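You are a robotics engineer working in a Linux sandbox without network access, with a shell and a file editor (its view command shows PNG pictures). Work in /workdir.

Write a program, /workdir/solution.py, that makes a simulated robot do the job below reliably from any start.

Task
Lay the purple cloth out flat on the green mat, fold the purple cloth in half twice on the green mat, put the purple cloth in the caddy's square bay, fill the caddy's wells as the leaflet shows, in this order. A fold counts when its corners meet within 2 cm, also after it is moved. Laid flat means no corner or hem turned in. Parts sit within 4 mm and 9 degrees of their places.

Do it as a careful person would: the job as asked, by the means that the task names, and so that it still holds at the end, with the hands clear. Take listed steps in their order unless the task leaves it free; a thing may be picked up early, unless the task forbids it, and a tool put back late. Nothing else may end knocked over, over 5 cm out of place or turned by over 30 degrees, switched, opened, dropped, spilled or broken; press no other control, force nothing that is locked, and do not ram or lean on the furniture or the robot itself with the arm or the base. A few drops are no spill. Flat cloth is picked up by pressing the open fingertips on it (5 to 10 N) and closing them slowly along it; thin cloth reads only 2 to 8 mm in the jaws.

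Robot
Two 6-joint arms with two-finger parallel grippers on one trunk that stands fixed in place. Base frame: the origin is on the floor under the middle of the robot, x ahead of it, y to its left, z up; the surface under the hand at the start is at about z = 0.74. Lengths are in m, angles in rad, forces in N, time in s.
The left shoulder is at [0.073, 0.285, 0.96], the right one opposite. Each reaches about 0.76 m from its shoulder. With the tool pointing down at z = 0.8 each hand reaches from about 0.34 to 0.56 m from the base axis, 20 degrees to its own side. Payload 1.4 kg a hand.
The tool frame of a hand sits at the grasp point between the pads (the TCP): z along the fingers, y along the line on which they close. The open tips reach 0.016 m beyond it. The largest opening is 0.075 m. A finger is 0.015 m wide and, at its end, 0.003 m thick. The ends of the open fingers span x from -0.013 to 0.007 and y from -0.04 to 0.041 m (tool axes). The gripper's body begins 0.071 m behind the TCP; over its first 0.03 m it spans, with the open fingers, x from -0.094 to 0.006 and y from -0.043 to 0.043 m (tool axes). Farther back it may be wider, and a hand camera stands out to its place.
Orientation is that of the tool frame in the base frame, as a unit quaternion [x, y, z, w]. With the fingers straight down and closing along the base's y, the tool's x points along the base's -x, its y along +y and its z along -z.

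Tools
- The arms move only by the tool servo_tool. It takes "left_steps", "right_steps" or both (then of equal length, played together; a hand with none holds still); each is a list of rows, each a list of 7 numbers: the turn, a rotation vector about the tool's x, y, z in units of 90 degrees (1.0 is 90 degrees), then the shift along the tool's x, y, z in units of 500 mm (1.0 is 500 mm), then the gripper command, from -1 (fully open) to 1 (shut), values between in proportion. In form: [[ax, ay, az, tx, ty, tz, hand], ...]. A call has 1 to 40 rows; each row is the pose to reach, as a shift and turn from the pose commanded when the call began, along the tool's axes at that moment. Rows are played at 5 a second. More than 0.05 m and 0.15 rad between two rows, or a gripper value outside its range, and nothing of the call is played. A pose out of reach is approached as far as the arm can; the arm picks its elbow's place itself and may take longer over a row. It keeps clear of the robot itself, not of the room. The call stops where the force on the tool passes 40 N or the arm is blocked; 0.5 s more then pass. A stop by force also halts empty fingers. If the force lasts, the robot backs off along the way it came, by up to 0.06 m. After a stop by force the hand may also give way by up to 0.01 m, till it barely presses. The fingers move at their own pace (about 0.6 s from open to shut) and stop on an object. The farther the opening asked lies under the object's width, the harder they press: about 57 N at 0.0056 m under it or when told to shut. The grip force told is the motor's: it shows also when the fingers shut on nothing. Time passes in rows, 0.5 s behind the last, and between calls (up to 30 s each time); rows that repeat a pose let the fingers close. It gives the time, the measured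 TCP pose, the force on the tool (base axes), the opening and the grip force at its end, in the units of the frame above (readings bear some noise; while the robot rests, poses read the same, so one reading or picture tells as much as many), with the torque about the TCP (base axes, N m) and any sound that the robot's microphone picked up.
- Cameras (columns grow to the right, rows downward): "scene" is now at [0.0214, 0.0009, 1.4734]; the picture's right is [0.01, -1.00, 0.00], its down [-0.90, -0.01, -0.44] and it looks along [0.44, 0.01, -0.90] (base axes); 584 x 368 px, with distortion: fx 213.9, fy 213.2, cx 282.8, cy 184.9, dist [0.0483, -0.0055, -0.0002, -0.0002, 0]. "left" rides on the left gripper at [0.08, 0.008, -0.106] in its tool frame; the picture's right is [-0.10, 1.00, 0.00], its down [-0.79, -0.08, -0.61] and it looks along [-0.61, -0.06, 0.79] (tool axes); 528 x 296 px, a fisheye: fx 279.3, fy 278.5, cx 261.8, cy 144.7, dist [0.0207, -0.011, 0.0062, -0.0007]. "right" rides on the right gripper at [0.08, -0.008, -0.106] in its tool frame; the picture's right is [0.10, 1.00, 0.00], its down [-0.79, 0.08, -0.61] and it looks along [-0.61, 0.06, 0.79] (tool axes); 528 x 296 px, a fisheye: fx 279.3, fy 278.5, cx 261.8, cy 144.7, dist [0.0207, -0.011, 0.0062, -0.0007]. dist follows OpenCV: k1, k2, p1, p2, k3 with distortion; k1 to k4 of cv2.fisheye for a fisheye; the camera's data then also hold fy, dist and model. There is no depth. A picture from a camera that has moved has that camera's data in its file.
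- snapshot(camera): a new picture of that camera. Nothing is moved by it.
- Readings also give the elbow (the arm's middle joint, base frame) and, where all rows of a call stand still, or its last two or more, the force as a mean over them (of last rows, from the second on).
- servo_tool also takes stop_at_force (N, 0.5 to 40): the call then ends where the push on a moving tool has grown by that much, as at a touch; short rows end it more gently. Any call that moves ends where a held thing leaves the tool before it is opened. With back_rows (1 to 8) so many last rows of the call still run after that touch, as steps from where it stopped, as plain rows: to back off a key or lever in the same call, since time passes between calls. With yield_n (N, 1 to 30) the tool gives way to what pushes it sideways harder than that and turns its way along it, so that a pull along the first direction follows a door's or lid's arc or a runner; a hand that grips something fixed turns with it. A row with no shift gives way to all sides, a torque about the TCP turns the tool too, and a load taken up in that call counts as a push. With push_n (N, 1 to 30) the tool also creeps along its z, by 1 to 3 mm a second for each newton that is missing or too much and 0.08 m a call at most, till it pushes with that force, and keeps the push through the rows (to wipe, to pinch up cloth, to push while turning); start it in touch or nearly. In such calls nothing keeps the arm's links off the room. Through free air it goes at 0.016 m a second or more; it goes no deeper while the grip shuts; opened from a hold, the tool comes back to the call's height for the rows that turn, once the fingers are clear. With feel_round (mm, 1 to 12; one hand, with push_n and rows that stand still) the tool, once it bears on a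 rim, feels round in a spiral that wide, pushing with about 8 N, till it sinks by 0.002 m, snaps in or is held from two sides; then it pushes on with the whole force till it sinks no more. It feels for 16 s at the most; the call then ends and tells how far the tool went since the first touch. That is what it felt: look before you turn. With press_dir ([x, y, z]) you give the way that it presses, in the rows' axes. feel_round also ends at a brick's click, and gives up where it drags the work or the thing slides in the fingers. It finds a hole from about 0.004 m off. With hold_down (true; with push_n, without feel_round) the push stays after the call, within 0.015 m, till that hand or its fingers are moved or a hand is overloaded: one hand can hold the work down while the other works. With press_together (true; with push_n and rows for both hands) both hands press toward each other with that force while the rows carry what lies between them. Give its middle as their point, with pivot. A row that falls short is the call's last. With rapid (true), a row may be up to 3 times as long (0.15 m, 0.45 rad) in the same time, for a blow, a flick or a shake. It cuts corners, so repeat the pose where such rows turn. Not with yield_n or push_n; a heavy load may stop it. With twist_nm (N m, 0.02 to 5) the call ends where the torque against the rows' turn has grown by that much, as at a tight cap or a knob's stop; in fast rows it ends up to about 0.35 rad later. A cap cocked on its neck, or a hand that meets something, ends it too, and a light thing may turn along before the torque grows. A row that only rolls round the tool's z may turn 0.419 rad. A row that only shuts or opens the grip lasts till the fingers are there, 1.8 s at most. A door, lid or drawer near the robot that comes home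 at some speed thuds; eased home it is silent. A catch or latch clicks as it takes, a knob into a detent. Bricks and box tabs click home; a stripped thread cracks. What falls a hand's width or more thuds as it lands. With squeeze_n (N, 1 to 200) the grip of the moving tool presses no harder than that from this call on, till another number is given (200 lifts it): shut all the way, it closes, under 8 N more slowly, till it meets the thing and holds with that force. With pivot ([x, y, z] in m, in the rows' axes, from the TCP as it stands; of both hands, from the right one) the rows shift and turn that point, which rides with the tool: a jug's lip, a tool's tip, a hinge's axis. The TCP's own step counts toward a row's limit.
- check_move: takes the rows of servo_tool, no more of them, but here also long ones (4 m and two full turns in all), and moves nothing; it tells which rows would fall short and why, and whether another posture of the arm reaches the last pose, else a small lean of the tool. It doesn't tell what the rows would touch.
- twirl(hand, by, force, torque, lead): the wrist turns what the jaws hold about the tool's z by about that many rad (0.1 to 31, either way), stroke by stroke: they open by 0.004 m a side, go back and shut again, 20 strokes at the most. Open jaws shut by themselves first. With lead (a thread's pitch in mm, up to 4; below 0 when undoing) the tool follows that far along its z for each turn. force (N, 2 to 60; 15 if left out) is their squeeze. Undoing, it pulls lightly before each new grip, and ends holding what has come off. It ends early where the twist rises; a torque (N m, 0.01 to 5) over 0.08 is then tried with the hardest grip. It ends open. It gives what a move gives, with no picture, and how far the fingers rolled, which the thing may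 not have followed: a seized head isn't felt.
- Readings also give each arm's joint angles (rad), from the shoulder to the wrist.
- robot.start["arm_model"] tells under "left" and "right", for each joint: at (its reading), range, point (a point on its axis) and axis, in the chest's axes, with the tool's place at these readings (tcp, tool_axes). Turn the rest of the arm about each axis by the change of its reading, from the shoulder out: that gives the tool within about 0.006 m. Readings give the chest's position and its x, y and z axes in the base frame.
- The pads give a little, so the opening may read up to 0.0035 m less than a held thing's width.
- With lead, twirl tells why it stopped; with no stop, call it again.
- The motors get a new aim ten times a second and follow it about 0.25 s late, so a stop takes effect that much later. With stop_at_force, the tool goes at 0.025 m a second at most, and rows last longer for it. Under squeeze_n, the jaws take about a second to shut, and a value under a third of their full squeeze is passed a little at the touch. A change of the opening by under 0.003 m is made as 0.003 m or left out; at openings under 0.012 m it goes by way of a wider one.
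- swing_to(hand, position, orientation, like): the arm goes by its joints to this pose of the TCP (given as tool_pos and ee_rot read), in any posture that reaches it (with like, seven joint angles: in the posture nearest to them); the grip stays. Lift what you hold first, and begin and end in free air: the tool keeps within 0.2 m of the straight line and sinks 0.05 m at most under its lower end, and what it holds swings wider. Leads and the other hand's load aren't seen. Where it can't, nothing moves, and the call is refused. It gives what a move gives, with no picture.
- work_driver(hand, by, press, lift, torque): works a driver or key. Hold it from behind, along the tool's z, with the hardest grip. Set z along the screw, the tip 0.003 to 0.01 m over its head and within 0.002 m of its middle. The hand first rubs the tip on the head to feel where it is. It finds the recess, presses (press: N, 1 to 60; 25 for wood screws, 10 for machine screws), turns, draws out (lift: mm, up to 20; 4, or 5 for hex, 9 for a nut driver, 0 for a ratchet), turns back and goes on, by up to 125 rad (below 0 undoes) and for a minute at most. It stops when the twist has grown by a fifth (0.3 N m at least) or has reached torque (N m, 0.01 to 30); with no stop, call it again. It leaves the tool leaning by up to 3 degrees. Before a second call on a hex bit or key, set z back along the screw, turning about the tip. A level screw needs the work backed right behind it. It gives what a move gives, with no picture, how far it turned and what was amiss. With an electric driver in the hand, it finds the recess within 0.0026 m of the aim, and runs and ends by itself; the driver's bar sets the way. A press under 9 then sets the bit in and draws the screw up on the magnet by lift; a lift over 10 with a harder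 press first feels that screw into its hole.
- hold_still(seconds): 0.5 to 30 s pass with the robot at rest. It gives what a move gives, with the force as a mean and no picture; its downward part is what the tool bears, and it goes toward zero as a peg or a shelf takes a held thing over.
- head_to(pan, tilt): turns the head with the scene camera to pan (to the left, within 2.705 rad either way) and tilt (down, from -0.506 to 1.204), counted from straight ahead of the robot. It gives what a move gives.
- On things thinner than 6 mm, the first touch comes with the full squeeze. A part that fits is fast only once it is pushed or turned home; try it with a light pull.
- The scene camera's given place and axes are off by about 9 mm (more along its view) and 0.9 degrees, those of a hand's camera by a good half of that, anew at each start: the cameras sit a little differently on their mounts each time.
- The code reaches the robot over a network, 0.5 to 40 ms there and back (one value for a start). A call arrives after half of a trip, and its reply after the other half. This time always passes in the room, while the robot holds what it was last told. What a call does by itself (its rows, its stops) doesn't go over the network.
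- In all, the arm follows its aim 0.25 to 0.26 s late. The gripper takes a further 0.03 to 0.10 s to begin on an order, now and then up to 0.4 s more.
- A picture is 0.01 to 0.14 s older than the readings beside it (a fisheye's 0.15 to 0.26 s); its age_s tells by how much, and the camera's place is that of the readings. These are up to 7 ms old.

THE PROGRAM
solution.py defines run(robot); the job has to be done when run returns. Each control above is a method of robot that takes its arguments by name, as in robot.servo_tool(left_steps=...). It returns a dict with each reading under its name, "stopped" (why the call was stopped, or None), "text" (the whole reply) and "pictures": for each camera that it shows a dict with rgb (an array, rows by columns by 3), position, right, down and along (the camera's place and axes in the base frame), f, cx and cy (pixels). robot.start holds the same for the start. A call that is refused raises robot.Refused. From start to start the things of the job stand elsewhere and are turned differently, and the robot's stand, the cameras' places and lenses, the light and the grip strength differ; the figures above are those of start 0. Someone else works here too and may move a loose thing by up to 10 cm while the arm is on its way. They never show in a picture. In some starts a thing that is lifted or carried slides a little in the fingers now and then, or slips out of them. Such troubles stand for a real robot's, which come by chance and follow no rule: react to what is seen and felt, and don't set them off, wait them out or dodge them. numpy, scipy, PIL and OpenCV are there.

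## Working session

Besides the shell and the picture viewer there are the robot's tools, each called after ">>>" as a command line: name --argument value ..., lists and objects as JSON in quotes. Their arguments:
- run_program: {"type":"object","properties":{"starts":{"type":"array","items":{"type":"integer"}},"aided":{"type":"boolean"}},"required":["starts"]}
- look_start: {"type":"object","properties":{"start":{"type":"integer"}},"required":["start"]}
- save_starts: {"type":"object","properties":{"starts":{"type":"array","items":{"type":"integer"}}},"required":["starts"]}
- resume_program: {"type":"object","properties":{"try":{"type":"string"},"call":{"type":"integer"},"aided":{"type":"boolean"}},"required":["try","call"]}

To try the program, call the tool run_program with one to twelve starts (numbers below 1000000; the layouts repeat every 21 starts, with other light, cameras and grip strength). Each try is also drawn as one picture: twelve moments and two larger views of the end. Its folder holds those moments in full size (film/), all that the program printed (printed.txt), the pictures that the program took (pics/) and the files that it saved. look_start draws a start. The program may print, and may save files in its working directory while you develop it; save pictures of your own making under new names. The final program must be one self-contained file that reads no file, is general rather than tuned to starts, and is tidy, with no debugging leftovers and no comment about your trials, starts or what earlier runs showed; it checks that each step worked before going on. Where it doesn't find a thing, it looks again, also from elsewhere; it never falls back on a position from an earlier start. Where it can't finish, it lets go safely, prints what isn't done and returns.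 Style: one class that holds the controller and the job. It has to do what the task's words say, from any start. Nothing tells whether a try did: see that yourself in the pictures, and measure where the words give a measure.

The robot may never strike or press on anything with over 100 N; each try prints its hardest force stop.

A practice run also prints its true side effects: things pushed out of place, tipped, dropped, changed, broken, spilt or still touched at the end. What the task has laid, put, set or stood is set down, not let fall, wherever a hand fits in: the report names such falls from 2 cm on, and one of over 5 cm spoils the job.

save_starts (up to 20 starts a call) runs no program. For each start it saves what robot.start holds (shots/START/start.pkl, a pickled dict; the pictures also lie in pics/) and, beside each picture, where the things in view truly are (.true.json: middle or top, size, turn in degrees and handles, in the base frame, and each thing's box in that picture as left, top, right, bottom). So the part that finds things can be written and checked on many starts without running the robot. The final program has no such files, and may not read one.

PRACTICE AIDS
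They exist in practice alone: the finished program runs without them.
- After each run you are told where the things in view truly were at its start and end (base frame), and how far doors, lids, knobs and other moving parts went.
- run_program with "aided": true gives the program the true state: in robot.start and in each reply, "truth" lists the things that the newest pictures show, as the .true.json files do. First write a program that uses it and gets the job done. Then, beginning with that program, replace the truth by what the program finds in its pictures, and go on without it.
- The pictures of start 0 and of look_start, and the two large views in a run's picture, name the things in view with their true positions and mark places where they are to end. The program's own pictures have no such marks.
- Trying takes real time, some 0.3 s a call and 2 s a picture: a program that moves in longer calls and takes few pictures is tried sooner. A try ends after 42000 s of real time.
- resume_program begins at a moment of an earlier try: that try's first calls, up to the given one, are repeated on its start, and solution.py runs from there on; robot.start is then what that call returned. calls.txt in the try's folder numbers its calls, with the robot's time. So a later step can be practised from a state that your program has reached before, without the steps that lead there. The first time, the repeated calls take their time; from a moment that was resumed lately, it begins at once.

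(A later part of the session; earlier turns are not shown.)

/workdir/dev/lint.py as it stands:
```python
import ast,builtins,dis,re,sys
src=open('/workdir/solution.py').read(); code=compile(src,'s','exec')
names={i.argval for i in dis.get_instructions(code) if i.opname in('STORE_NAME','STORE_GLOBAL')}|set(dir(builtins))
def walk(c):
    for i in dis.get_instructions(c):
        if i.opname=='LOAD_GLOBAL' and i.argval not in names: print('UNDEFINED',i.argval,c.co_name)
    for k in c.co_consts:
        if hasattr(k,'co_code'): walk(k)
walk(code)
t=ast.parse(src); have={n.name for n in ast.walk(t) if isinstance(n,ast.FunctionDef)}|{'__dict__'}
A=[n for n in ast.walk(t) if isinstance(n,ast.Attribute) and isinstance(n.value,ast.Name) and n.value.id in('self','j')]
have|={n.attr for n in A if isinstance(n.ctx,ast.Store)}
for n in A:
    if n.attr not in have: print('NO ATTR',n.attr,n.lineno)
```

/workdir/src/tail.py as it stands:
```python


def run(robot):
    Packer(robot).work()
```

```bash
cd /workdir && wc -l src/*.py && cat mk.sh && ls dev | head -150 | tr '\n' ' ' && cat dev/devtools.py
```

```text
    96 src/p0_head.py
   257 src/p1_geo.py
   411 src/p2_vis.py
   350 src/p3_ctl.py
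   102 src/p3z_world.py
   482 src/p4_cloth.py
   303 src/p5_parts.py
    32 src/p6_job.py
     4 src/tail.py
  2037 total
#!/bin/bash
# usage: mk.sh [experiment file]
cd /workdir
if [ -n "$1" ]; then cat src/p*.py dev/devtools.py "$@" > solution.py; else cat src/p*.py src/tail.py > solution.py; fi
python3 -m py_compile solution.py
python3 dev/lint.py
L.py base.py ca.py cl.py count.txt devtools.py e1.py e10.py e11.py e12.py e13.py e14.py e15.py e16.py e2.py e20.py e21.py e22.py e23.py e24.py e25.py e26.py e27.py e28.py e29.py e3.py e30.py e31.py e32.py e33.py e34.py e35.py e36.py e4.py e40.py e41.py e42.py e43.py e44.py e45.py e46.py e47.py e48.py e49.py e5.py e50.py e51.py e52.py e53.py e54.py e55.py e56.py e57.py e58.py e59.py e6.py e60.py e61.py e62.py e63.py e7.py e8.py e9.py ed.py em.py fing.py fing2.py full.py geo.py half.py kin0.py lag.py lay.py lib.py lint.py mont.py old_p4_cloth.txt p4_with_tugs.py.txt pa.py reg.py run.txt show.py sight.pkl t1.py t10.py t11.py t12.py t13.py t14.py t15.py t16.py t2.py t20.py t21.py t22.py t23.py t24.py t25.py t26.py t27.py t28.py t29.py t3.py t30.py t31.py t32.py t33.py t34.py t35.py t36.py t37.py t38.py t39.py t4.py t40.py t41.py t42.py t43.py t44.py t45.py t46.py t47.py t5.py t50.py t51.py t52.py t53.py t54.py t55.py t56.py t57.py t58.py t59.py t6.py t60.py t61.py t62.py t63.py t64.py t65.py t66.py t67.py t68.py t69.py t7.py t70.py t71.py t72.py t73.py t74.py 
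# ======== development harness ========
import pickle, os, sys, time, traceback
np.set_printoptions(precision=4,suppress=True,linewidth=170)
_dbg=open('dbg.txt','w') if not globals().get('OFFLINE') else sys.stdout
import builtins
def D(*a): builtins.print(*a,file=_dbg,flush=True)
if not globals().get('OFFLINE'): print=lambda t: D(t.replace('Trying again, as ','')[:-1])
class Spy:
    def __init__(s,robot): s.r=robot; s.start=robot.start; s.Refused=robot.Refused; s.n=0; s.pics=[]; s.lag=[]; s.truth={}; s.take(robot.start); s.job=None
    def take(s,r):
        for t in r.get('truth') or []: s.truth[t['name']]=t
    def __getattr__(s,k):
        def f(**a):
            r=getattr(s.r,k)(**a); s.n+=1; s.take(r)
            if k=='servo_tool': s.lag+=[np.r_[SIDE[h],len(a[h+'_steps']),s.job.command[h],np.delete(r[h+'_joint angles'],2),r[h+'_force'],r[h+'_tool_pos']] for h in SIDE if h+'_steps' in a and h not in s.job.adrift and not r['stopped']]
            if k=='snapshot': s.pics.append(dict(n=s.n,cam=a['camera'],pic=r['pictures'][a['camera']],reply={k:v for k,v in s.job.reply.items() if k!='pictures'},truth=r.get('truth')))
            elif r.get('stopped') or any('out of reach' in x for x in r): D('!%d'%s.n,(r.get('stopped') or '').split(';')[0][15:].replace(' (right hand):','r').replace(' (left hand):','l').replace('the ','')[:22],*[x[0]+':'+r[x].split(': ')[-1].replace('the arm would ','')[:17] for x in r if 'out of reach' in x])
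            if 'blocked' in (r.get('stopped') or ''): D(r['stopped'],r['left_force'],r['right_force'],r['left_tool_pos'],r['left_joint angles'],s.job.command['left'])
            return r
        return f
def state(j): return {k:({PARTS.index(p):f for p,f in v.items()} if k=='poses' else [PARTS.index(p) for p in v] if k=='seated' else v) for k,v in j.__dict__.items() if k not in('robot','reply','held','ruled_out','lost','last_view','lay_flat')}
def mark(j,tag):
    pickle.dump(state(j),open(f'state_{tag}.pkl','wb')); D('MARK',tag,j.robot.n,'t',round(j.reply['t']))
def restore(j,path):
    j.adrift=set(); j.__dict__.update(pickle.load(open(path,'rb')))
    j.poses={PARTS[i]:f for i,f in j.poses.items()}; j.poses.update({PARTS[i]:(f,np.eye(3)) for i,f in j.__dict__.pop('feet',{}).items()}); j.seated=[PARTS[i] for i in j.seated]
    if j.gaze is None: j.gaze=j.pan=heading(place([0,-.2,0],j.mat))
    if 'aim' in j.__dict__: j.command={h:inverse(h,p)[0] for h,p in j.__dict__.pop('aim').items()}
def keep(j,view,tag=''):
    [e for e in j.robot.pics if e['pic']['rgb'] is view.rgb][0].update(pose=view.pose,tag=tag,hidden=view.hidden>0,tool=getattr(view,'tool',None),mat=j.mat,caddy=j.caddy); return view
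def true_mat(j):
    T=j.robot.truth; m=np.array(T['green mat']['top']); d=np.array(T["caddy's square bay"]['top'])-m
    if not hasattr(j,'tm'): j.tm=np.r_[m[:2],heading(d)-np.arctan2(-.479,.030)]
    return j.tm
def mine(j,P): return place(local(P,true_mat(j)),j.mat)
def cloth(j,tag=''):
    keep(j,j.scene(),tag); c=j.robot.truth.get('purple cloth')
    if c: D(tag,'corners',np.round(local(c['own_corners'],true_mat(j))*1e3).astype(int).tolist(),'open',c['lies_open'],'top',c['top_z']); return mine(j,c['own_corners'])
def run(robot):
    spy=Spy(robot); j=Packer(spy); spy.job=j
    try: experiment(j)
    except Exception as e: D('EXC',repr(e),[f'{f.name}:{f.lineno}' for f in traceback.extract_tb(e.__traceback__) if f.name not in('g','run')])
    np.save('lag.npy',spy.lag); pickle.dump(spy.pics,open('log.pkl','wb')); mark(j,'end'); robot.head_to(pan=2.5,tilt=-.4)
    with suppress(Exception): j.rise(*SIDE); j.swing({h:(arm_base(h)+[0,.4*SIDE[h],.25],tool_axes(1.6*SIDE[h],1.3)) for h in SIDE})
    [robot.snapshot(camera=c) for c in('scene','left','right')]
```

```bash
cd /workdir && cat src/p4_cloth.py
```

```text
    # ---- Handling the cloth ------------------------------------------------------------
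    def survey_cloth(self):
        """The cloth's outline as the head sees it with the hands out of the way."""
        self.park()
        for pan in (0.0, 0.5, -0.5):
            shape = cloth_shape(self.scene(pan), self.mat, np.arange(-0.36, 0.36, 0.002),
                                np.arange(-0.72, 0.4, 0.002), CLOTH_Z)
            if shape is not None and shape.area > 0.005:
                return shape
        raise Trouble("the purple cloth is not to be seen")

    def hover(self, goals, opening, rise=0.06):
        """Brings the hands over their poses from above."""
        self.rise(*goals, z=0.86)
        self.swing({hand: self.reach(hand, at_height(tip, 0.9), axes) for hand, (tip, axes) in goals.items()},
                   dict.fromkeys(goals, opening))
        self.follow({hand: [(tip + rise * UP, axes)] for hand, (tip, axes) in goals.items()}, adapt=True)

    def touch_down(self, goals, force, clear):
        """Lines the fingertips up `clear` over their poses, and sets them down with this force."""
        above = {hand: (tip + clear * UP, axes) for hand, (tip, axes) in goals.items()}
        self.follow({hand: [pose] for hand, pose in above.items()}, 0.012)
        self.settle({hand: pose[0] for hand, pose in above.items()}, 0.002)
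        self.follow({hand: [pose] for hand, pose in goals.items()}, 0.01)
        if force:
            self.press(goals, force)

    def plan_bite(self, hand, edge, closing, depth, tilt, flipped, best_lean=0.0):
        """The pose with one fingertip beside the cloth's edge and the other this deep on it, leaning only sideways."""
        options = []
        for lean, swivel in product(np.arange(-0.8, 0.96, 0.05), (0, 0.15, -0.15, 0.3, -0.3)):
            axes = jaw_axes(closing + swivel, tilt, lean, flipped)
            inner = at_height(edge + depth * towards(closing), MAT_Z + 0.005 * abs(axes[2, 0]) + np.tan(tilt) * (depth + OUTSIDE) / 2)
            options.append((abs(lean - best_lean) + 1.5 * abs(swivel), [(inner - (depth + OUTSIDE) / 2 * towards(closing + swivel), axes)]))
        return self.choose(hand, options, (depth + OUTSIDE) / np.cos(tilt))[0][0]

    def bite(self, goals, closing, depth, lead=0.012):
        """Pins the cloth with the inner fingertips and slowly brings the outer ones up to them. Gives the pinned spots.

        The soft arms are led into the cloth by `lead`, so that the outer fingertips slide and the inner ones stay.
        """
        self.grip(dict.fromkeys(goals, depth + OUTSIDE))
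        self.touch_down(goals, 7.0, 0.018)
        pinned = {}
        for _ in range(3):
            shares = np.r_[np.linspace(0, 1, 2 + int(max(map(self.width, goals)) / 0.007)), 1]
            commands = {}
            for hand in goals:
                tip, axes = self.pose(hand)
                slide = self.width(hand) / 2 * axes[:, 1] * np.sign(axes[:, 1] @ towards(closing))
                pinned.setdefault(hand, tip + slide)
                point, axes, _ = forward(hand, self.command[hand])
                commands[hand] = [inverse(hand, (point + share * slide * [1, 1, 0] + lead * towards(closing), axes))[0] for share in shares]
            if self.play(commands, {hand: self.width(hand) * (1 - shares) for hand in goals}, squeeze_n=20):
                break
            self.opening.update({hand: self.width(hand) for hand in goals})
            self.press(goals)
        self.grip(dict.fromkeys(goals, 0.0), squeeze_n=200)
        return pinned

    def left_behind(self, hand, edge, closing, depth):
        """Whether a layer of the cloth still lies on the mat between `edge` and this depth."""
        view = self.look(hand)
        pixels = project(view, grid((*edge[:2], closing), np.linspace(depth / 2, depth, 8), np.linspace(-0.008, 0.008, 5), CLOTH_Z))
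        return (sample(view.purple, pixels) * (1 - sample(view.hidden, pixels, 1))).mean() > 0.4

    def holds_cloth(self, hand):
        return self.opening[hand] == 0 and self.width(hand) > 0.0008

    def carry(self, routes, step=0.02):
        done = self.follow(routes, step, adapt=True)
        if not all(self.holds_cloth(hand) for hand in routes):
            raise Trouble("the cloth slipped out of the fingers")
        if not done and any(np.linalg.norm(self.pose(hand)[0] - route[-1][0]) > 0.04 for hand, route in routes.items()):
            raise Trouble("an arm was held up while it carried the cloth")

    def put_down_cloth(self):
        """Lays whatever the hands still hold of the cloth out on the mat and lets go."""
        holding = [hand for hand in SIDE if self.holds_cloth(hand)]
        empty = [hand for hand in SIDE if hand not in holding]
        if empty:
            self.grip({hand: max(0.03, self.opening[hand]) for hand in empty})
            self.park(*empty)
        if holding:
            routes = {}
            for hand in holding:
                tip, axes = self.pose(hand)
                y = 0.12 * SIDE[hand] * (len(holding) - 1)
                stops = [[0.1, y, tip[2]], [-0.12, y, 0.765]] if tip[2] > 0.82 else [local(at_height(tip, 0.76), self.sheet)]
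                routes[hand] = [(place(stop, self.sheet), axes) for stop in stops]
            self.follow(routes, 0.02, adapt=True)
            self.grip({hand: 0.03 for hand in holding}, 3)
            self.park(*holding)

    @contextmanager
    def handling_cloth(self):
        """Frees the hands if the step within fails, so that another can be tried."""
        try:
            yield
        except Trouble as trouble:
            print(f"Trying again, as {trouble}.")
            self.put_down_cloth()

    # ---- Laying the cloth flat ---------------------------------------------------------
    def touchdown(self, sheet):
        """The farthest place (x and y in `sheet`) from which the hands can start to draw the hanging cloth down."""
        spots = np.array(list(product(np.arange(0, 0.221, 0.005), (0, -0.02, -0.04, 0.02, 0.04), [0])))
        fine = local(place(spots, sheet), self.mat)[:, 0] < np.where(spots[:, 1] < 0, 0.19, 0.235)
        for hand, side in SIDE.items():
            fine &= np.linalg.norm((place(spots + [0.018, 0.138 * side, 0], sheet) - arm_base(hand))[:, :2], axis=1) < 0.775
        return spots[np.argmax(fine + np.minimum(spots[:, 0], 0.19) + 0.1 * spots[:, 0] - 0.3 * np.abs(spots[:, 1])), :2]

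    def best_place(self, half, strains):
        """The frame on the mat, for a cloth of these half sides, at which the strains that it gives are least."""
        frames = [np.r_[place([x, y, 0], self.mat)[:2], self.mat[2] + yaw]
                  for x, y, yaw in product(np.linspace(-0.11, 0.11, 21), np.linspace(-0.055, 0.055, 11), np.linspace(-0.3, 0.3, 7))
                  if (np.abs(about_z(yaw)[:2, :2]) @ half + np.abs([x, y])).max() < MAT_HALF - 0.0145]
        return min(frames, key=lambda frame: np.sum(np.maximum(strains(frame), 0) ** 2) + 0.05 * np.sum((frame - self.mat) ** 2))

    def sheet_strains(self, frame):
        """What makes it hard for the arms to lay the open cloth here, and to take it up again."""
        near = {hand: place([-0.15, 0.15 * side, 0], frame) for hand, side in SIDE.items()}
        run_up, aside = self.touchdown(frame)
        return [0.21 - run_up, 8 * (0.17 - run_up), 0.5 * abs(aside), distance("right", near["right"]) - 0.48,
                *(weight * (least - point[0]) for point in near.values() for weight, least in ((0.4, 0.3), (8, 0.2)))]

    def strip_strains(self, frame):
        """What makes it hard for the arms to lay the cloth here in the first fold, and to fold it again."""
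        start = place([[-STRIP_START, -0.15, 0], [-STRIP_START, 0.15, 0]], frame)
        return [10 * (0.195 - start[:, 0].min()), 5 * (-0.24 - local(start, self.mat)[:, 0].min()),
                2 * (distance("left", place([0, -0.14, 0], frame)) - 0.43), distance("right", place([0, -0.14, 0], frame)) - 0.55]

    def lies_open(self, shape):
        """Whether the cloth lies in one layer, with its near hem stretched out."""
        seen = cloth_box(shape, self.sheet[2])[2]
        return shape.area > 0.82 * CLOTH_SIDE ** 2 and np.linalg.norm(seen[1] - seen[0]) > 0.9 * CLOTH_SIDE

    def lies_flat(self, shape):
        corners = cloth_box(shape, self.sheet[2])[2]
        sides = np.linalg.norm(corners - np.roll(corners, 1, 0), axis=1)
        diagonals = np.linalg.norm(corners[:2] - corners[2:], axis=1) / np.sqrt(2)
        # A corner under the robot's shoulder plate is seen cut off.
        least = 0.915 if corners[:, 0].min() > 0.195 else 0.88
        return (min(*sides, *diagonals) > least * CLOTH_SIDE and shape.area > 0.9 * CLOTH_SIDE ** 2
                and np.abs(local(corners, self.mat)[:, :2]).max() < MAT_HALF)

    def draw_away(self, shape):
        """Pulls the open cloth by a far corner till the near one is clear of the robot's body. Gives its outline."""
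        for _ in range(2):
            sheet, _, seen = cloth_box(shape, self.sheet[2])
            side, near, far = min((1, seen[1], seen[2]), (-1, seen[0], seen[3]), key=lambda entry: entry[1][0])
            lacking = np.interp(abs(near[1]), *NEAREST_CORNER) - near[0]
            if lacking < 0:
                break
            edge, closing = far + 0.012 * unit(near - far), sheet[2] - side * np.pi / 2
            hand, shift = min(SIDE, key=lambda hand: distance(hand, edge)), min(lacking + 0.035, 0.085) * towards(sheet[2] - 0.1 * side)
            goal = {hand: self.plan_bite(hand, edge, closing, CORNER_BITE, 0.1, better_flipped(hand, (edge, closing)))}
            self.hover(goal, FULL_OPENING)
            pinned, axes = self.bite(goal, closing, CORNER_BITE)[hand], goal[hand][1]
            self.carry({hand: [(pinned + 0.015 * UP, axes), (pinned + 0.008 * UP + shift, axes)]}, 0.012)
            self.grip({hand: 0.025}, 2)
            shape = self.survey_cloth()
        return shape

    def choose_hem(self, shape):
        """The corners, for the right and the left hand, that most likely end one free hem."""
        options = []
        for pair in combinations(shape.corners, 2):
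            right, left = sorted(pair, key=lambda corner: corner.point @ towards(self.mat[2] + 2.0))
            length = np.linalg.norm(right.point - left.point)
            if abs(length / CLOTH_SIDE - 0.96) < 0.1 and max(distance("right", right.point), distance("left", left.point)) < 0.72:
                shadow = hem_shadow(shape.view, right.point, left.point)
                height = RAISED_Z if shadow > 0.28 else CLOTH_Z
                options.append((shadow - 2 * (right.share + left.share),
                                {"right": corner_at(right, height), "left": corner_at(left, height)}))
        if not options:
            raise Trouble("no free hem of the cloth is to be seen")
        return max(options, key=lambda option: option[0])[1]

    def inspect_corner(self, hand, corner):
        """The corner as the hand sees it from over the cloth, where it stands out against the table."""
        sight = towards(heading(corner.point - corner.eye)) + 0.7 * corner.outward
        roll = np.clip(wrap(heading(sight) - bearing(hand, corner.point)), -1.4, 1.4)
        self.rise(hand)
        self.swing({hand: self.viewpoint(hand, corner.point, 0.24, roll)}, {hand: FULL_OPENING})
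        return corner_near(self.look(hand), corner.point, corner.outward).point

    def plan_scoop(self, hand, point, inward, flipped):
        """The fingertips' way for slipping one finger under a raised corner."""
        options = []
        for swivel, tilt, lean, flip in product((0, -0.25, -0.5, 0.25), (0.7, 0.55, 0.85, 1.0), np.arange(-0.6, 0.61, 0.15), (0, 1)):
            way, end = towards(inward + swivel), point + (0.025 - 0.008 * abs(lean)) * towards(inward) + 0.01 * abs(lean) * UP
            axes = jaw_axes(inward + swivel, tilt, lean, flip)
            middle = 0.015 * axes[:, 1] * np.sign(axes[:, 1] @ way)
            poses = [(end - back * way + lift * UP + middle, axes) for back, lift in
                     ((0.036, 0.012), (0.036, -0.01), (0.008, -0.01), (0.006, 0.001))]
            room = self.clearance(poses[1], 0.03)[1]
            options.append((np.hypot(swivel, tilt - 0.7) + 2.5 * abs(lean) + 60 * max(0.015 - room, 0) + (flip != flipped), poses, flip))
        return self.choose(hand, options, 0.03, room=(-1, 0.002))

    def plan_nip(self, hand, tip, closing, flipped):
        """The most upright pose in which the hand can come down on `tip`."""
        options = []
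        for swivel, lean, aside, flip in product((0, 0.2, -0.2, 0.4, -0.4), np.arange(0, 1.1, 0.05), (0, 0.5, -0.5, 1, -1), (0, 1)):
            axes = turn(lean * towards(bearing(hand, tip) + aside - np.pi / 2)) @ jaw_axes(closing + swivel, 0, 0, flip)
            options.append((abs(swivel) + lean + abs(axes[2, 1]) + 0.3 * (flip != flipped), [(tip, axes), (tip + 0.05 * UP, axes)], flip))
        return self.choose(hand, options, 0.04)

    def scoop_corner(self, hand, poses):
        """Slips one finger under a corner that lies on other layers, higher or lower till the jaws hold that layer alone."""
        self.hover({hand: poses[0]}, 0.03, rise=0.03)
        self.look(hand)
        lift = 0
        for _ in range(3):
            self.follow({hand: poses[:1]}, 0.012)
            self.settle({hand: poses[0][0]}, 0.002)
            self.follow({hand: [(tip + lift * UP, axes) for tip, axes in poses[1:]]}, 0.006)
            self.grip({hand: 0.0}, 4, squeeze_n=200)
            if self.holds_cloth(hand) and self.width(hand) < 0.004:
                return
            lift += 0.005 if self.holds_cloth(hand) else -0.004
            self.grip({hand: 0.03}, 3)
        self.follow({hand: poses[:1]}, 0.012)

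    def nip_corner(self, hand, pose, raised):
        """Takes a corner from above, with the fingers centred on the cloth's tip if that stands up."""
        tip, axes = pose
        self.hover({hand: pose}, 0.042)
        view, offsets = self.look(hand), np.outer(np.arange(-0.03, 0.031, 0.001), unit(axes[:, 1] * [1, 1, 0]))
        across = sample(view.purple, project(view, tip + 0.01 * UP + offsets))
        if across.sum() < 6:
            raise Trouble("a corner of the cloth is not where it was expected")
        tip = tip + raised * across @ offsets / across.sum()
        self.touch_down({hand: (tip, axes)}, 0 if raised else 7.0, 0.028)
        self.grip({hand: 0.0}, 4, squeeze_n=200)

    def take_corner(self, hand, corner, facing):
        """Takes hold of a hem's corner. Gives the fingertips' offset from it, their spot on the hem and the hand's flip."""
        inward, closing, drawn_in = {"left": (-1.2, 0.2, 0.024), "right": (0.7, 0.5, -0.01)}[hand]
        point = self.inspect_corner(hand, corner)
        raised = point[2] > CLOTH_Z + 0.005
        flipped = better_flipped(hand, (point, facing + closing), (place([-0.13, 0.14 * SIDE[hand], 0], self.sheet), self.sheet[2]))
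< truncated lines 244-246 >
...hand, point, facing + closing, flipped)
                self.scoop_corner(hand, poses)
                offset = self.pose(hand)[0] - point
        if not self.holds_cloth(hand):
            offset = (0.012 if raised else 0.017) * towards(facing + inward)
            tip = at_height(point + offset, RAISED_Z - 0.016 if raised else MAT_Z)
            poses, flipped = self.plan_nip(hand, tip, facing + closing, flipped)
            self.nip_corner(hand, poses[0], raised)
        if not self.holds_cloth(hand):
            raise Trouble(f"the {hand} hand missed its corner of the cloth")
        return offset, hem_spot(hand, offset + drawn_in * towards(facing), facing), flipped

    def carry_hem(self, hold, frame, stations, slack=-0.001):
        """Carries the hem's middle through stations: x and z in `frame`, the hands' tilt, and y if it is not 0."""
        routes = {hand: [(place([x, sum(y) - slack * SIDE[hand], z] + spot, frame), jaw_axes(frame[2], tilt, SPLAY * SIDE[hand], flipped))
                         for x, z, tilt, *y in stations] for hand, (spot, flipped) in hold.items()}
        self.carry(routes)
        return {hand: route[-1][0] for hand, route in routes.items()}

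    def make_room(self, pivot):
        """Leans the left hand, and swings its corner about the hem's other end, till the right arm can pass."""
        tip, axes = self.pose("left")
        line = towards(bearing("right", pivot))
        share = np.clip((0.21 - (tip - pivot) @ np.cross(UP, line)) / 0.08, 0, 1)
        if share > 0.2:
            goal = at_height(pivot + about_z(-0.16 * share) @ (tip - pivot) * 0.98, tip[2] + 0.03)
            self.carry({"left": [(tip + 0.025 * UP, axes), (goal, turn(-0.4 * share * line) @ axes)]})

    def take_free_hem(self, hem):
        """Takes the crumpled cloth by the ends of one hem. Gives how the hands hold it, and the hem's frame."""
        facing, hold, corners = heading(hem["left"].point - hem["right"].point) - np.pi / 2, {}, {}
        for hand in SIDE:
            offset, *hold[hand] = self.take_corner(hand, hem[hand], facing)
            if hand == "left":
                self.make_room(hem["right"].point)
            corners[hand] = self.pose(hand)[0] - offset
        return hold, hem_frame(corners)

    def take_near_hem(self, shape):
        """Takes the open cloth by its near corners. Gives how the hands hold it, and the hem's frame."""
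        seen = cloth_box(self.draw_away(shape), self.sheet[2])[2]
        corners = {"right": seen[0], "left": seen[1]}
        facing = hem_frame(corners)[2]
        flips = {hand: better_flipped(hand, (corners[hand], facing)) for hand in SIDE}

        def bites():
            return {hand: self.plan_bite(hand, corners[hand] - 0.011 * towards(facing + side * np.pi / 2),
                                         facing, CORNER_BITE, 0.1, flips[hand], SPLAY * side) for hand, side in SIDE.items()}

        self.hover(bites(), FULL_OPENING)
        corners = {hand: corner_near(self.look(hand), corners[hand], towards(facing + side * 0.75 * np.pi)).point
                   for hand, side in SIDE.items()}
        pinned = self.bite(bites(), facing, CORNER_BITE)
        return {hand: (hem_spot(hand, pinned[hand] - corners[hand], facing) - [0.008, 0, 0], flips[hand]) for hand in SIDE}, hem_frame(corners)

    def spread(self, hold, start):
        """Lifts the cloth by one hem till it hangs open, and draws it down onto the mat."""
        sheet = self.sheet
        start[2] = sheet[2] + wrap(start[2] - sheet[2])
        for gone, turned, z, tilt in ((0.15, 0.15, 0.86, 0.1), (0.5, 0.55, 0.97, 0.4), (1, 1, 1.07, 0.4)):
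            self.carry_hem(hold, start + (sheet - start) * [gone, gone, turned], [(0, z, tilt)], 0.005)
        run_up, aside = self.touchdown(sheet)
        self.carry_hem(hold, sheet, [(run_up, 1.045, 0.8, aside)])
        self.reply = self.robot.hold_still(seconds=1.0)
        righting = np.interp(place([-0.15, -0.15, 0], sheet)[0], (0.26, 0.3), (0.6, 0.4))
        tips = self.carry_hem(hold, sheet, [(run_up - share * (run_up + 0.146), z, 0.8 - righting * share, aside * max(1 - share / 0.8, 0))
                                            for share, z in ((0.3, 0.995), (0.57, 0.94), (0.79, 0.87), (0.92, 0.81), (1, 0.753))])
        self.settle({hand: tip + 0.008 * SIDE[hand] * towards(sheet[2] + np.pi / 2) for hand, tip in tips.items()}, 0.003, 1)
        self.grip({hand: 0.03 for hand in SIDE}, 3)

    # ---- Folding and stowing -----------------------------------------------------------
    def fold_first(self, hold, start):
        """Lifts the near hem, lays the hanging cloth down from its other hem and brings the hems together."""
        strip = self.best_place([0.085, 0.155], self.strip_strains)
        frame = np.r_[place([-STRIP_START, 0, 0], strip)[:2], strip[2]]
        self.carry_hem(hold, start, [(0, 0.8, 0.3)], 0.003)
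        self.carry_hem(hold, frame, [(0.11, 1.05, 0.3), (0, 1.045, 0.3)])
        self.reply = self.robot.hold_still(seconds=1.0)
        self.carry_hem(hold, frame, [(0.115, 0.99, 0.2), (0.225, 0.935, 0.2), (0.235, 0.89, 0.2), (0.17, 0.86, 0.3)])
        hem = hem_frame({hand: corner_near(self.look(hand), place([0.08, 0.15 * side, CLOTH_Z], frame),
                                           towards(frame[2] + side * 0.75 * np.pi), 0.07).point for hand, side in SIDE.items()})
        # Wide jaws hold a pleat, which unrolls towards the robot when they open.
        hold = {hand: (spot + [np.interp(self.width(hand), (0.003, 0.0043), (0.002, 0.013)) - 0.003 * SIDE[hand], 0.008, 0], flipped)
                for hand, (spot, flipped) in hold.items()}
        self.settle(self.carry_hem(hold, hem, [(0.068, 0.818, 0.4), (0.025, 0.778, 0.4), (0, 0.758, 0.4)]), 0.002, 2)
        self.grip({hand: 0.025 for hand in SIDE}, 2)
        self.folds = 1

    def bite_strip(self, hand, shape):
        """Takes both layers at the strip's right end. Gives the bitten edge, the pinned spot, the near corners and the flip."""
        strip, _, seen = cloth_box(shape, self.mat[2])
        closing, ends = strip[2] + np.pi / 2, {}
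        flipped = better_flipped(hand, ((seen[0] + seen[3]) / 2, closing), ((seen[1] + seen[2]) / 2, closing))
        for end, corner in (("left", seen[1]), ("right", seen[0])):
            self.hover({hand: (corner - 0.005 * towards(strip[2]), jaw_axes(closing, 0, 0, flipped))}, FULL_OPENING, rise=0.08)
            ends[end] = outer_corner(self.look(hand), at_height(corner, STRIP_Z), strip[2], SIDE[end])
        closing = heading(ends["left"] - ends["right"])
        edge = at_height(ends["right"] + 0.062 * towards(closing - np.pi / 2), CLOTH_Z)
        self.follow({hand: [(edge + 0.05 * UP, jaw_axes(closing, 0.1, 0, flipped))]}, adapt=True)
        edge = edge_near(self.look(hand), edge, closing)
        pose = self.plan_bite(hand, edge, closing, STRIP_BITE, 0.1, flipped)
        return edge, self.bite({hand: pose}, closing, STRIP_BITE, 0.021)[hand], ends, flipped

    def tow_strip(self, hand, raised, end, move):
        """Draws the strip along by its raised end. Gives the frame of its other end, moved as that is seen to move."""
        (tip, axes), outlines = raised, []
        taut = tip - 0.066 * towards(end[2] + np.pi / 2) - 0.045 * UP
        for moved, route in ((0, []), (move, [(taut, axes), (taut + move, axes)])):
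            self.carry({hand: route + [(tip + moved, about_z(0.3) @ axes)]}, 0.015)
            outlines.append(cloth_near(self.look(hand), place([0.075, -0.03, STRIP_Z], end) + moved, 0.13).edge)
        before = local(outlines[0], end)
        before = before[before[:, 1] > -0.06]
        return least_squares(lambda frame: cdist(place(before, frame), outlines[1]).min(1), end + move,
                             loss="soft_l1", f_scale=0.001, x_scale=[0.01, 0.01, 0.1]).x

    def plan_strip_move(self, strip):
        """The move over the mat that brings the strip's middle as near to the right arm as it needs it."""
        crease = place([[0, 0, 0], [0.08, 0, 0], [0.16, 0, 0]], strip)
        moves = [about_z(strip[2]) @ [-slope * length, -length, 0] for slope, length in product((0, 0.1, 0.2), np.arange(0.04, 0.25, 0.005))]
        moves = [move for move in moves if (local(crease + move, self.mat)[:, :2] + MAT_HALF > [0.022, 0.018]).all()]
        return min([np.zeros(3)] + moves, key=lambda move: max(distance("right", crease[1] + move), 0.54) + 0.3 * np.linalg.norm(move))

    def fold_second(self, shape):
        """Lays the strip's right end over onto its left end, where the right hand will reach the fold."""
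        hand = "left"
        edge, start, ends, flipped = self.bite_strip(hand, shape)
        strip = hem_frame(ends)
        end = np.r_[ends["left"][:2], strip[2]]
        first, span = local(start, end), 0.005 - 2 * local(start, strip)[1]

        def route():
            return [(place(first + [-0.003 * share, share * span, height], end), jaw_axes(end[2] + np.pi / 2, tilt, 0, flipped))
                    for share, height, tilt in ((0, 0.008, 0.1), (0.08, 0.065, 0.1), (0.31, 0.118, -0.05), (0.55, 0.134, -0.4),
                                                (0.8, 0.1, -0.85), (0.97, 0.052, -1.1), (1.04, 0.018, -1.1))]

        self.lift_layers(hand, route()[:3], edge, strip[2] + np.pi / 2, 0.024)
        move = self.plan_strip_move(strip)
        if move.any():
            end = self.tow_strip(hand, route()[2], end, move)
        self.folds = 2
        self.carry({hand: route()[3:]})
        self.settle({hand: route()[-1][0]}, 0.002, 2)
        self.slip_out(hand, 0.03)

    def slip_out(self, hand, opening):
        """Lets go of the cloth and draws the fingers back along themselves."""
        self.grip({hand: opening}, 3)
        tip, axes = self.pose(hand)
        self.follow({hand: [(tip - 0.04 * axes[:, 2], axes)]}, 0.015, adapt=True)

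    def lift_layers(self, hand, route, edge, closing, depth):
        """Lifts the pinched layers along `route`, and lays them back if one of them stays on the mat."""
        self.carry({hand: route[1:]})
        if self.left_behind(hand, edge, closing, depth):
            self.carry({hand: route[-2::-1]})
            self.grip({hand: 0.03}, 3)
            raise Trouble("the fingers missed a layer of the cloth")

    def plan_towing(self, hand, middle, closing):
        """The pose in which the hand takes the folded cloth's edge near its middle, and a route that keeps that edge level."""
        bay, aside = np.r_[place(at_height(BAY_MIDDLE, 0), self.caddy)[:2], self.caddy[2]], 0
        if hand == "left":
            end, oversteer, heights = [-0.07, 0.225, 0], 0, ((0.225, 0.26), (0.76, 0.768))
        else:
            end, oversteer = [0, -0.054, 0], 0.5 * (distance(hand, bay) < 0.6)
            heights = (-0.055, -0.025, 0.04, 0.14, 0.26), (0.77, 0.786, 0.8, 0.8, 0.772)
        lean = np.interp(max(distance(hand, middle), distance(hand, place(end, bay))), (0.45, 0.61), (0, 0.55))
        flipped = better_flipped(hand, (middle, closing), (place(end, bay), bay[2] + np.pi / 2))
        for _ in range(2):
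            edge, goal = middle + aside * towards(closing - np.pi / 2), np.add(end, [aside, 0, 0])
            pose = self.plan_bite(hand, edge, closing, STACK_BITE, STACK_TILT, flipped, lean)
            # Leaning fingers bear on the raised fold short of their tips, and it is to trail from its balance point.
            aside = STOW_ASIDE - 0.018 * pose[1][:, 2] @ towards(closing - np.pi / 2) / pose[1][2, 2]
        square = about_z(-closing - wrap(heading(pose[1][:, 1]) - closing, np.pi)) @ pose[1]
        grips = [(abs(roll) + tilt + 25 * lift, lift, about_x(roll) @ about_y(tilt) @ square)
                 for roll, tilt, lift in product(np.arange(-0.8, 0.81, 0.04), (-0.1, 0.05, 0.2, 0.35), (0, 0.006, 0.012, 0.018))]
        return pose, [self.choose(hand, [(cost, [(place([x, y, np.interp(y, *heights) + lift], bay), about_z(bay[2] + trailing) @ axes)])
                                         for cost, lift, axes in grips], STOW_OPENING, room=(-1, 0.008))[0][0]
                      for x, y, trailing in towing_track(local(edge + STACK_BITE * towards(closing), bay), closing - bay[2], goal, oversteer)]

    def stow(self, shape):
        """Draws the folded cloth by its closed edge into the bay, or first to where the right hand reaches it."""
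        stack, size, _ = cloth_box(shape, self.mat[2])
        edge = place([0, -size[1] / 2, STACK_Z], stack)
        hand = "left"
        with suppress(Trouble):
            self.plan_towing("right", edge, stack[2] + np.pi / 2)
            hand = "right"
        self.swing({hand: self.viewpoint(hand, edge, 0.28)}, {hand: FULL_OPENING})
        seen = cloth_box(cloth_near(self.look(hand), at_height(stack, STACK_Z), 0.15), stack[2])[2]
        closing = heading(seen[3] - seen[0]) + np.pi / 2
        pose, route = self.plan_towing(hand, (seen[0] + seen[3]) / 2, closing)
        self.hover({hand: pose}, FULL_OPENING)
        pinned = self.bite({hand: pose}, closing, STACK_BITE)[hand]
        self.carry({hand: [(at_height(pinned, 0.765), pose[1])] + route}, 0.015)
        self.settle({hand: route[-1][0]}, 0.003, 1)
        self.slip_out(hand, STOW_OPENING)

    def looks_folded(self, shape):
        """Whether the outline is that of the cloth after the folds that were made."""
        size = cloth_box(shape, self.mat[2])[1]
        return (self.folds > 0 and np.abs(size - [0.165, 0.3 if self.folds == 1 else 0.165]).max() < 0.035
                and shape.area > (0.9 - 0.1 * self.folds) * size.prod())

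    def lies_in_bay(self, shape):
        return np.abs(local(shape.middle, self.caddy)[:2] - BAY_MIDDLE).max() < 0.03

    def lay_flat(self):
        """Spreads the cloth till it is seen to lie flat on the mat. Gives its outline."""
        for _ in range(7):
            shape = self.survey_cloth()
            if self.lies_flat(shape):
                return shape
            with self.handling_cloth():
                self.spread(*self.take_near_hem(shape) if self.lies_open(shape) else self.take_free_hem(self.choose_hem(shape)))
        raise Trouble("the cloth could not be laid flat")

    def pack_cloth(self):
        """Lays, folds and stows the cloth, each time going on from the state in which it is seen."""
        shape = self.lay_flat()
        for _ in range(10):
            if self.folds == 2 and self.lies_in_bay(shape):
                return
            if not self.looks_folded(shape):
                self.folds = 0
                if not self.lies_open(shape):
                    shape = self.lay_flat()
            with self.handling_cloth():
                if self.folds == 0:
                    self.fold_first(*self.take_near_hem(shape))
                elif self.folds == 1:
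                    self.fold_second(shape)
                else:
                    self.stow(shape)
            shape = self.survey_cloth()
        raise Trouble("the cloth could not be folded and stowed")
```

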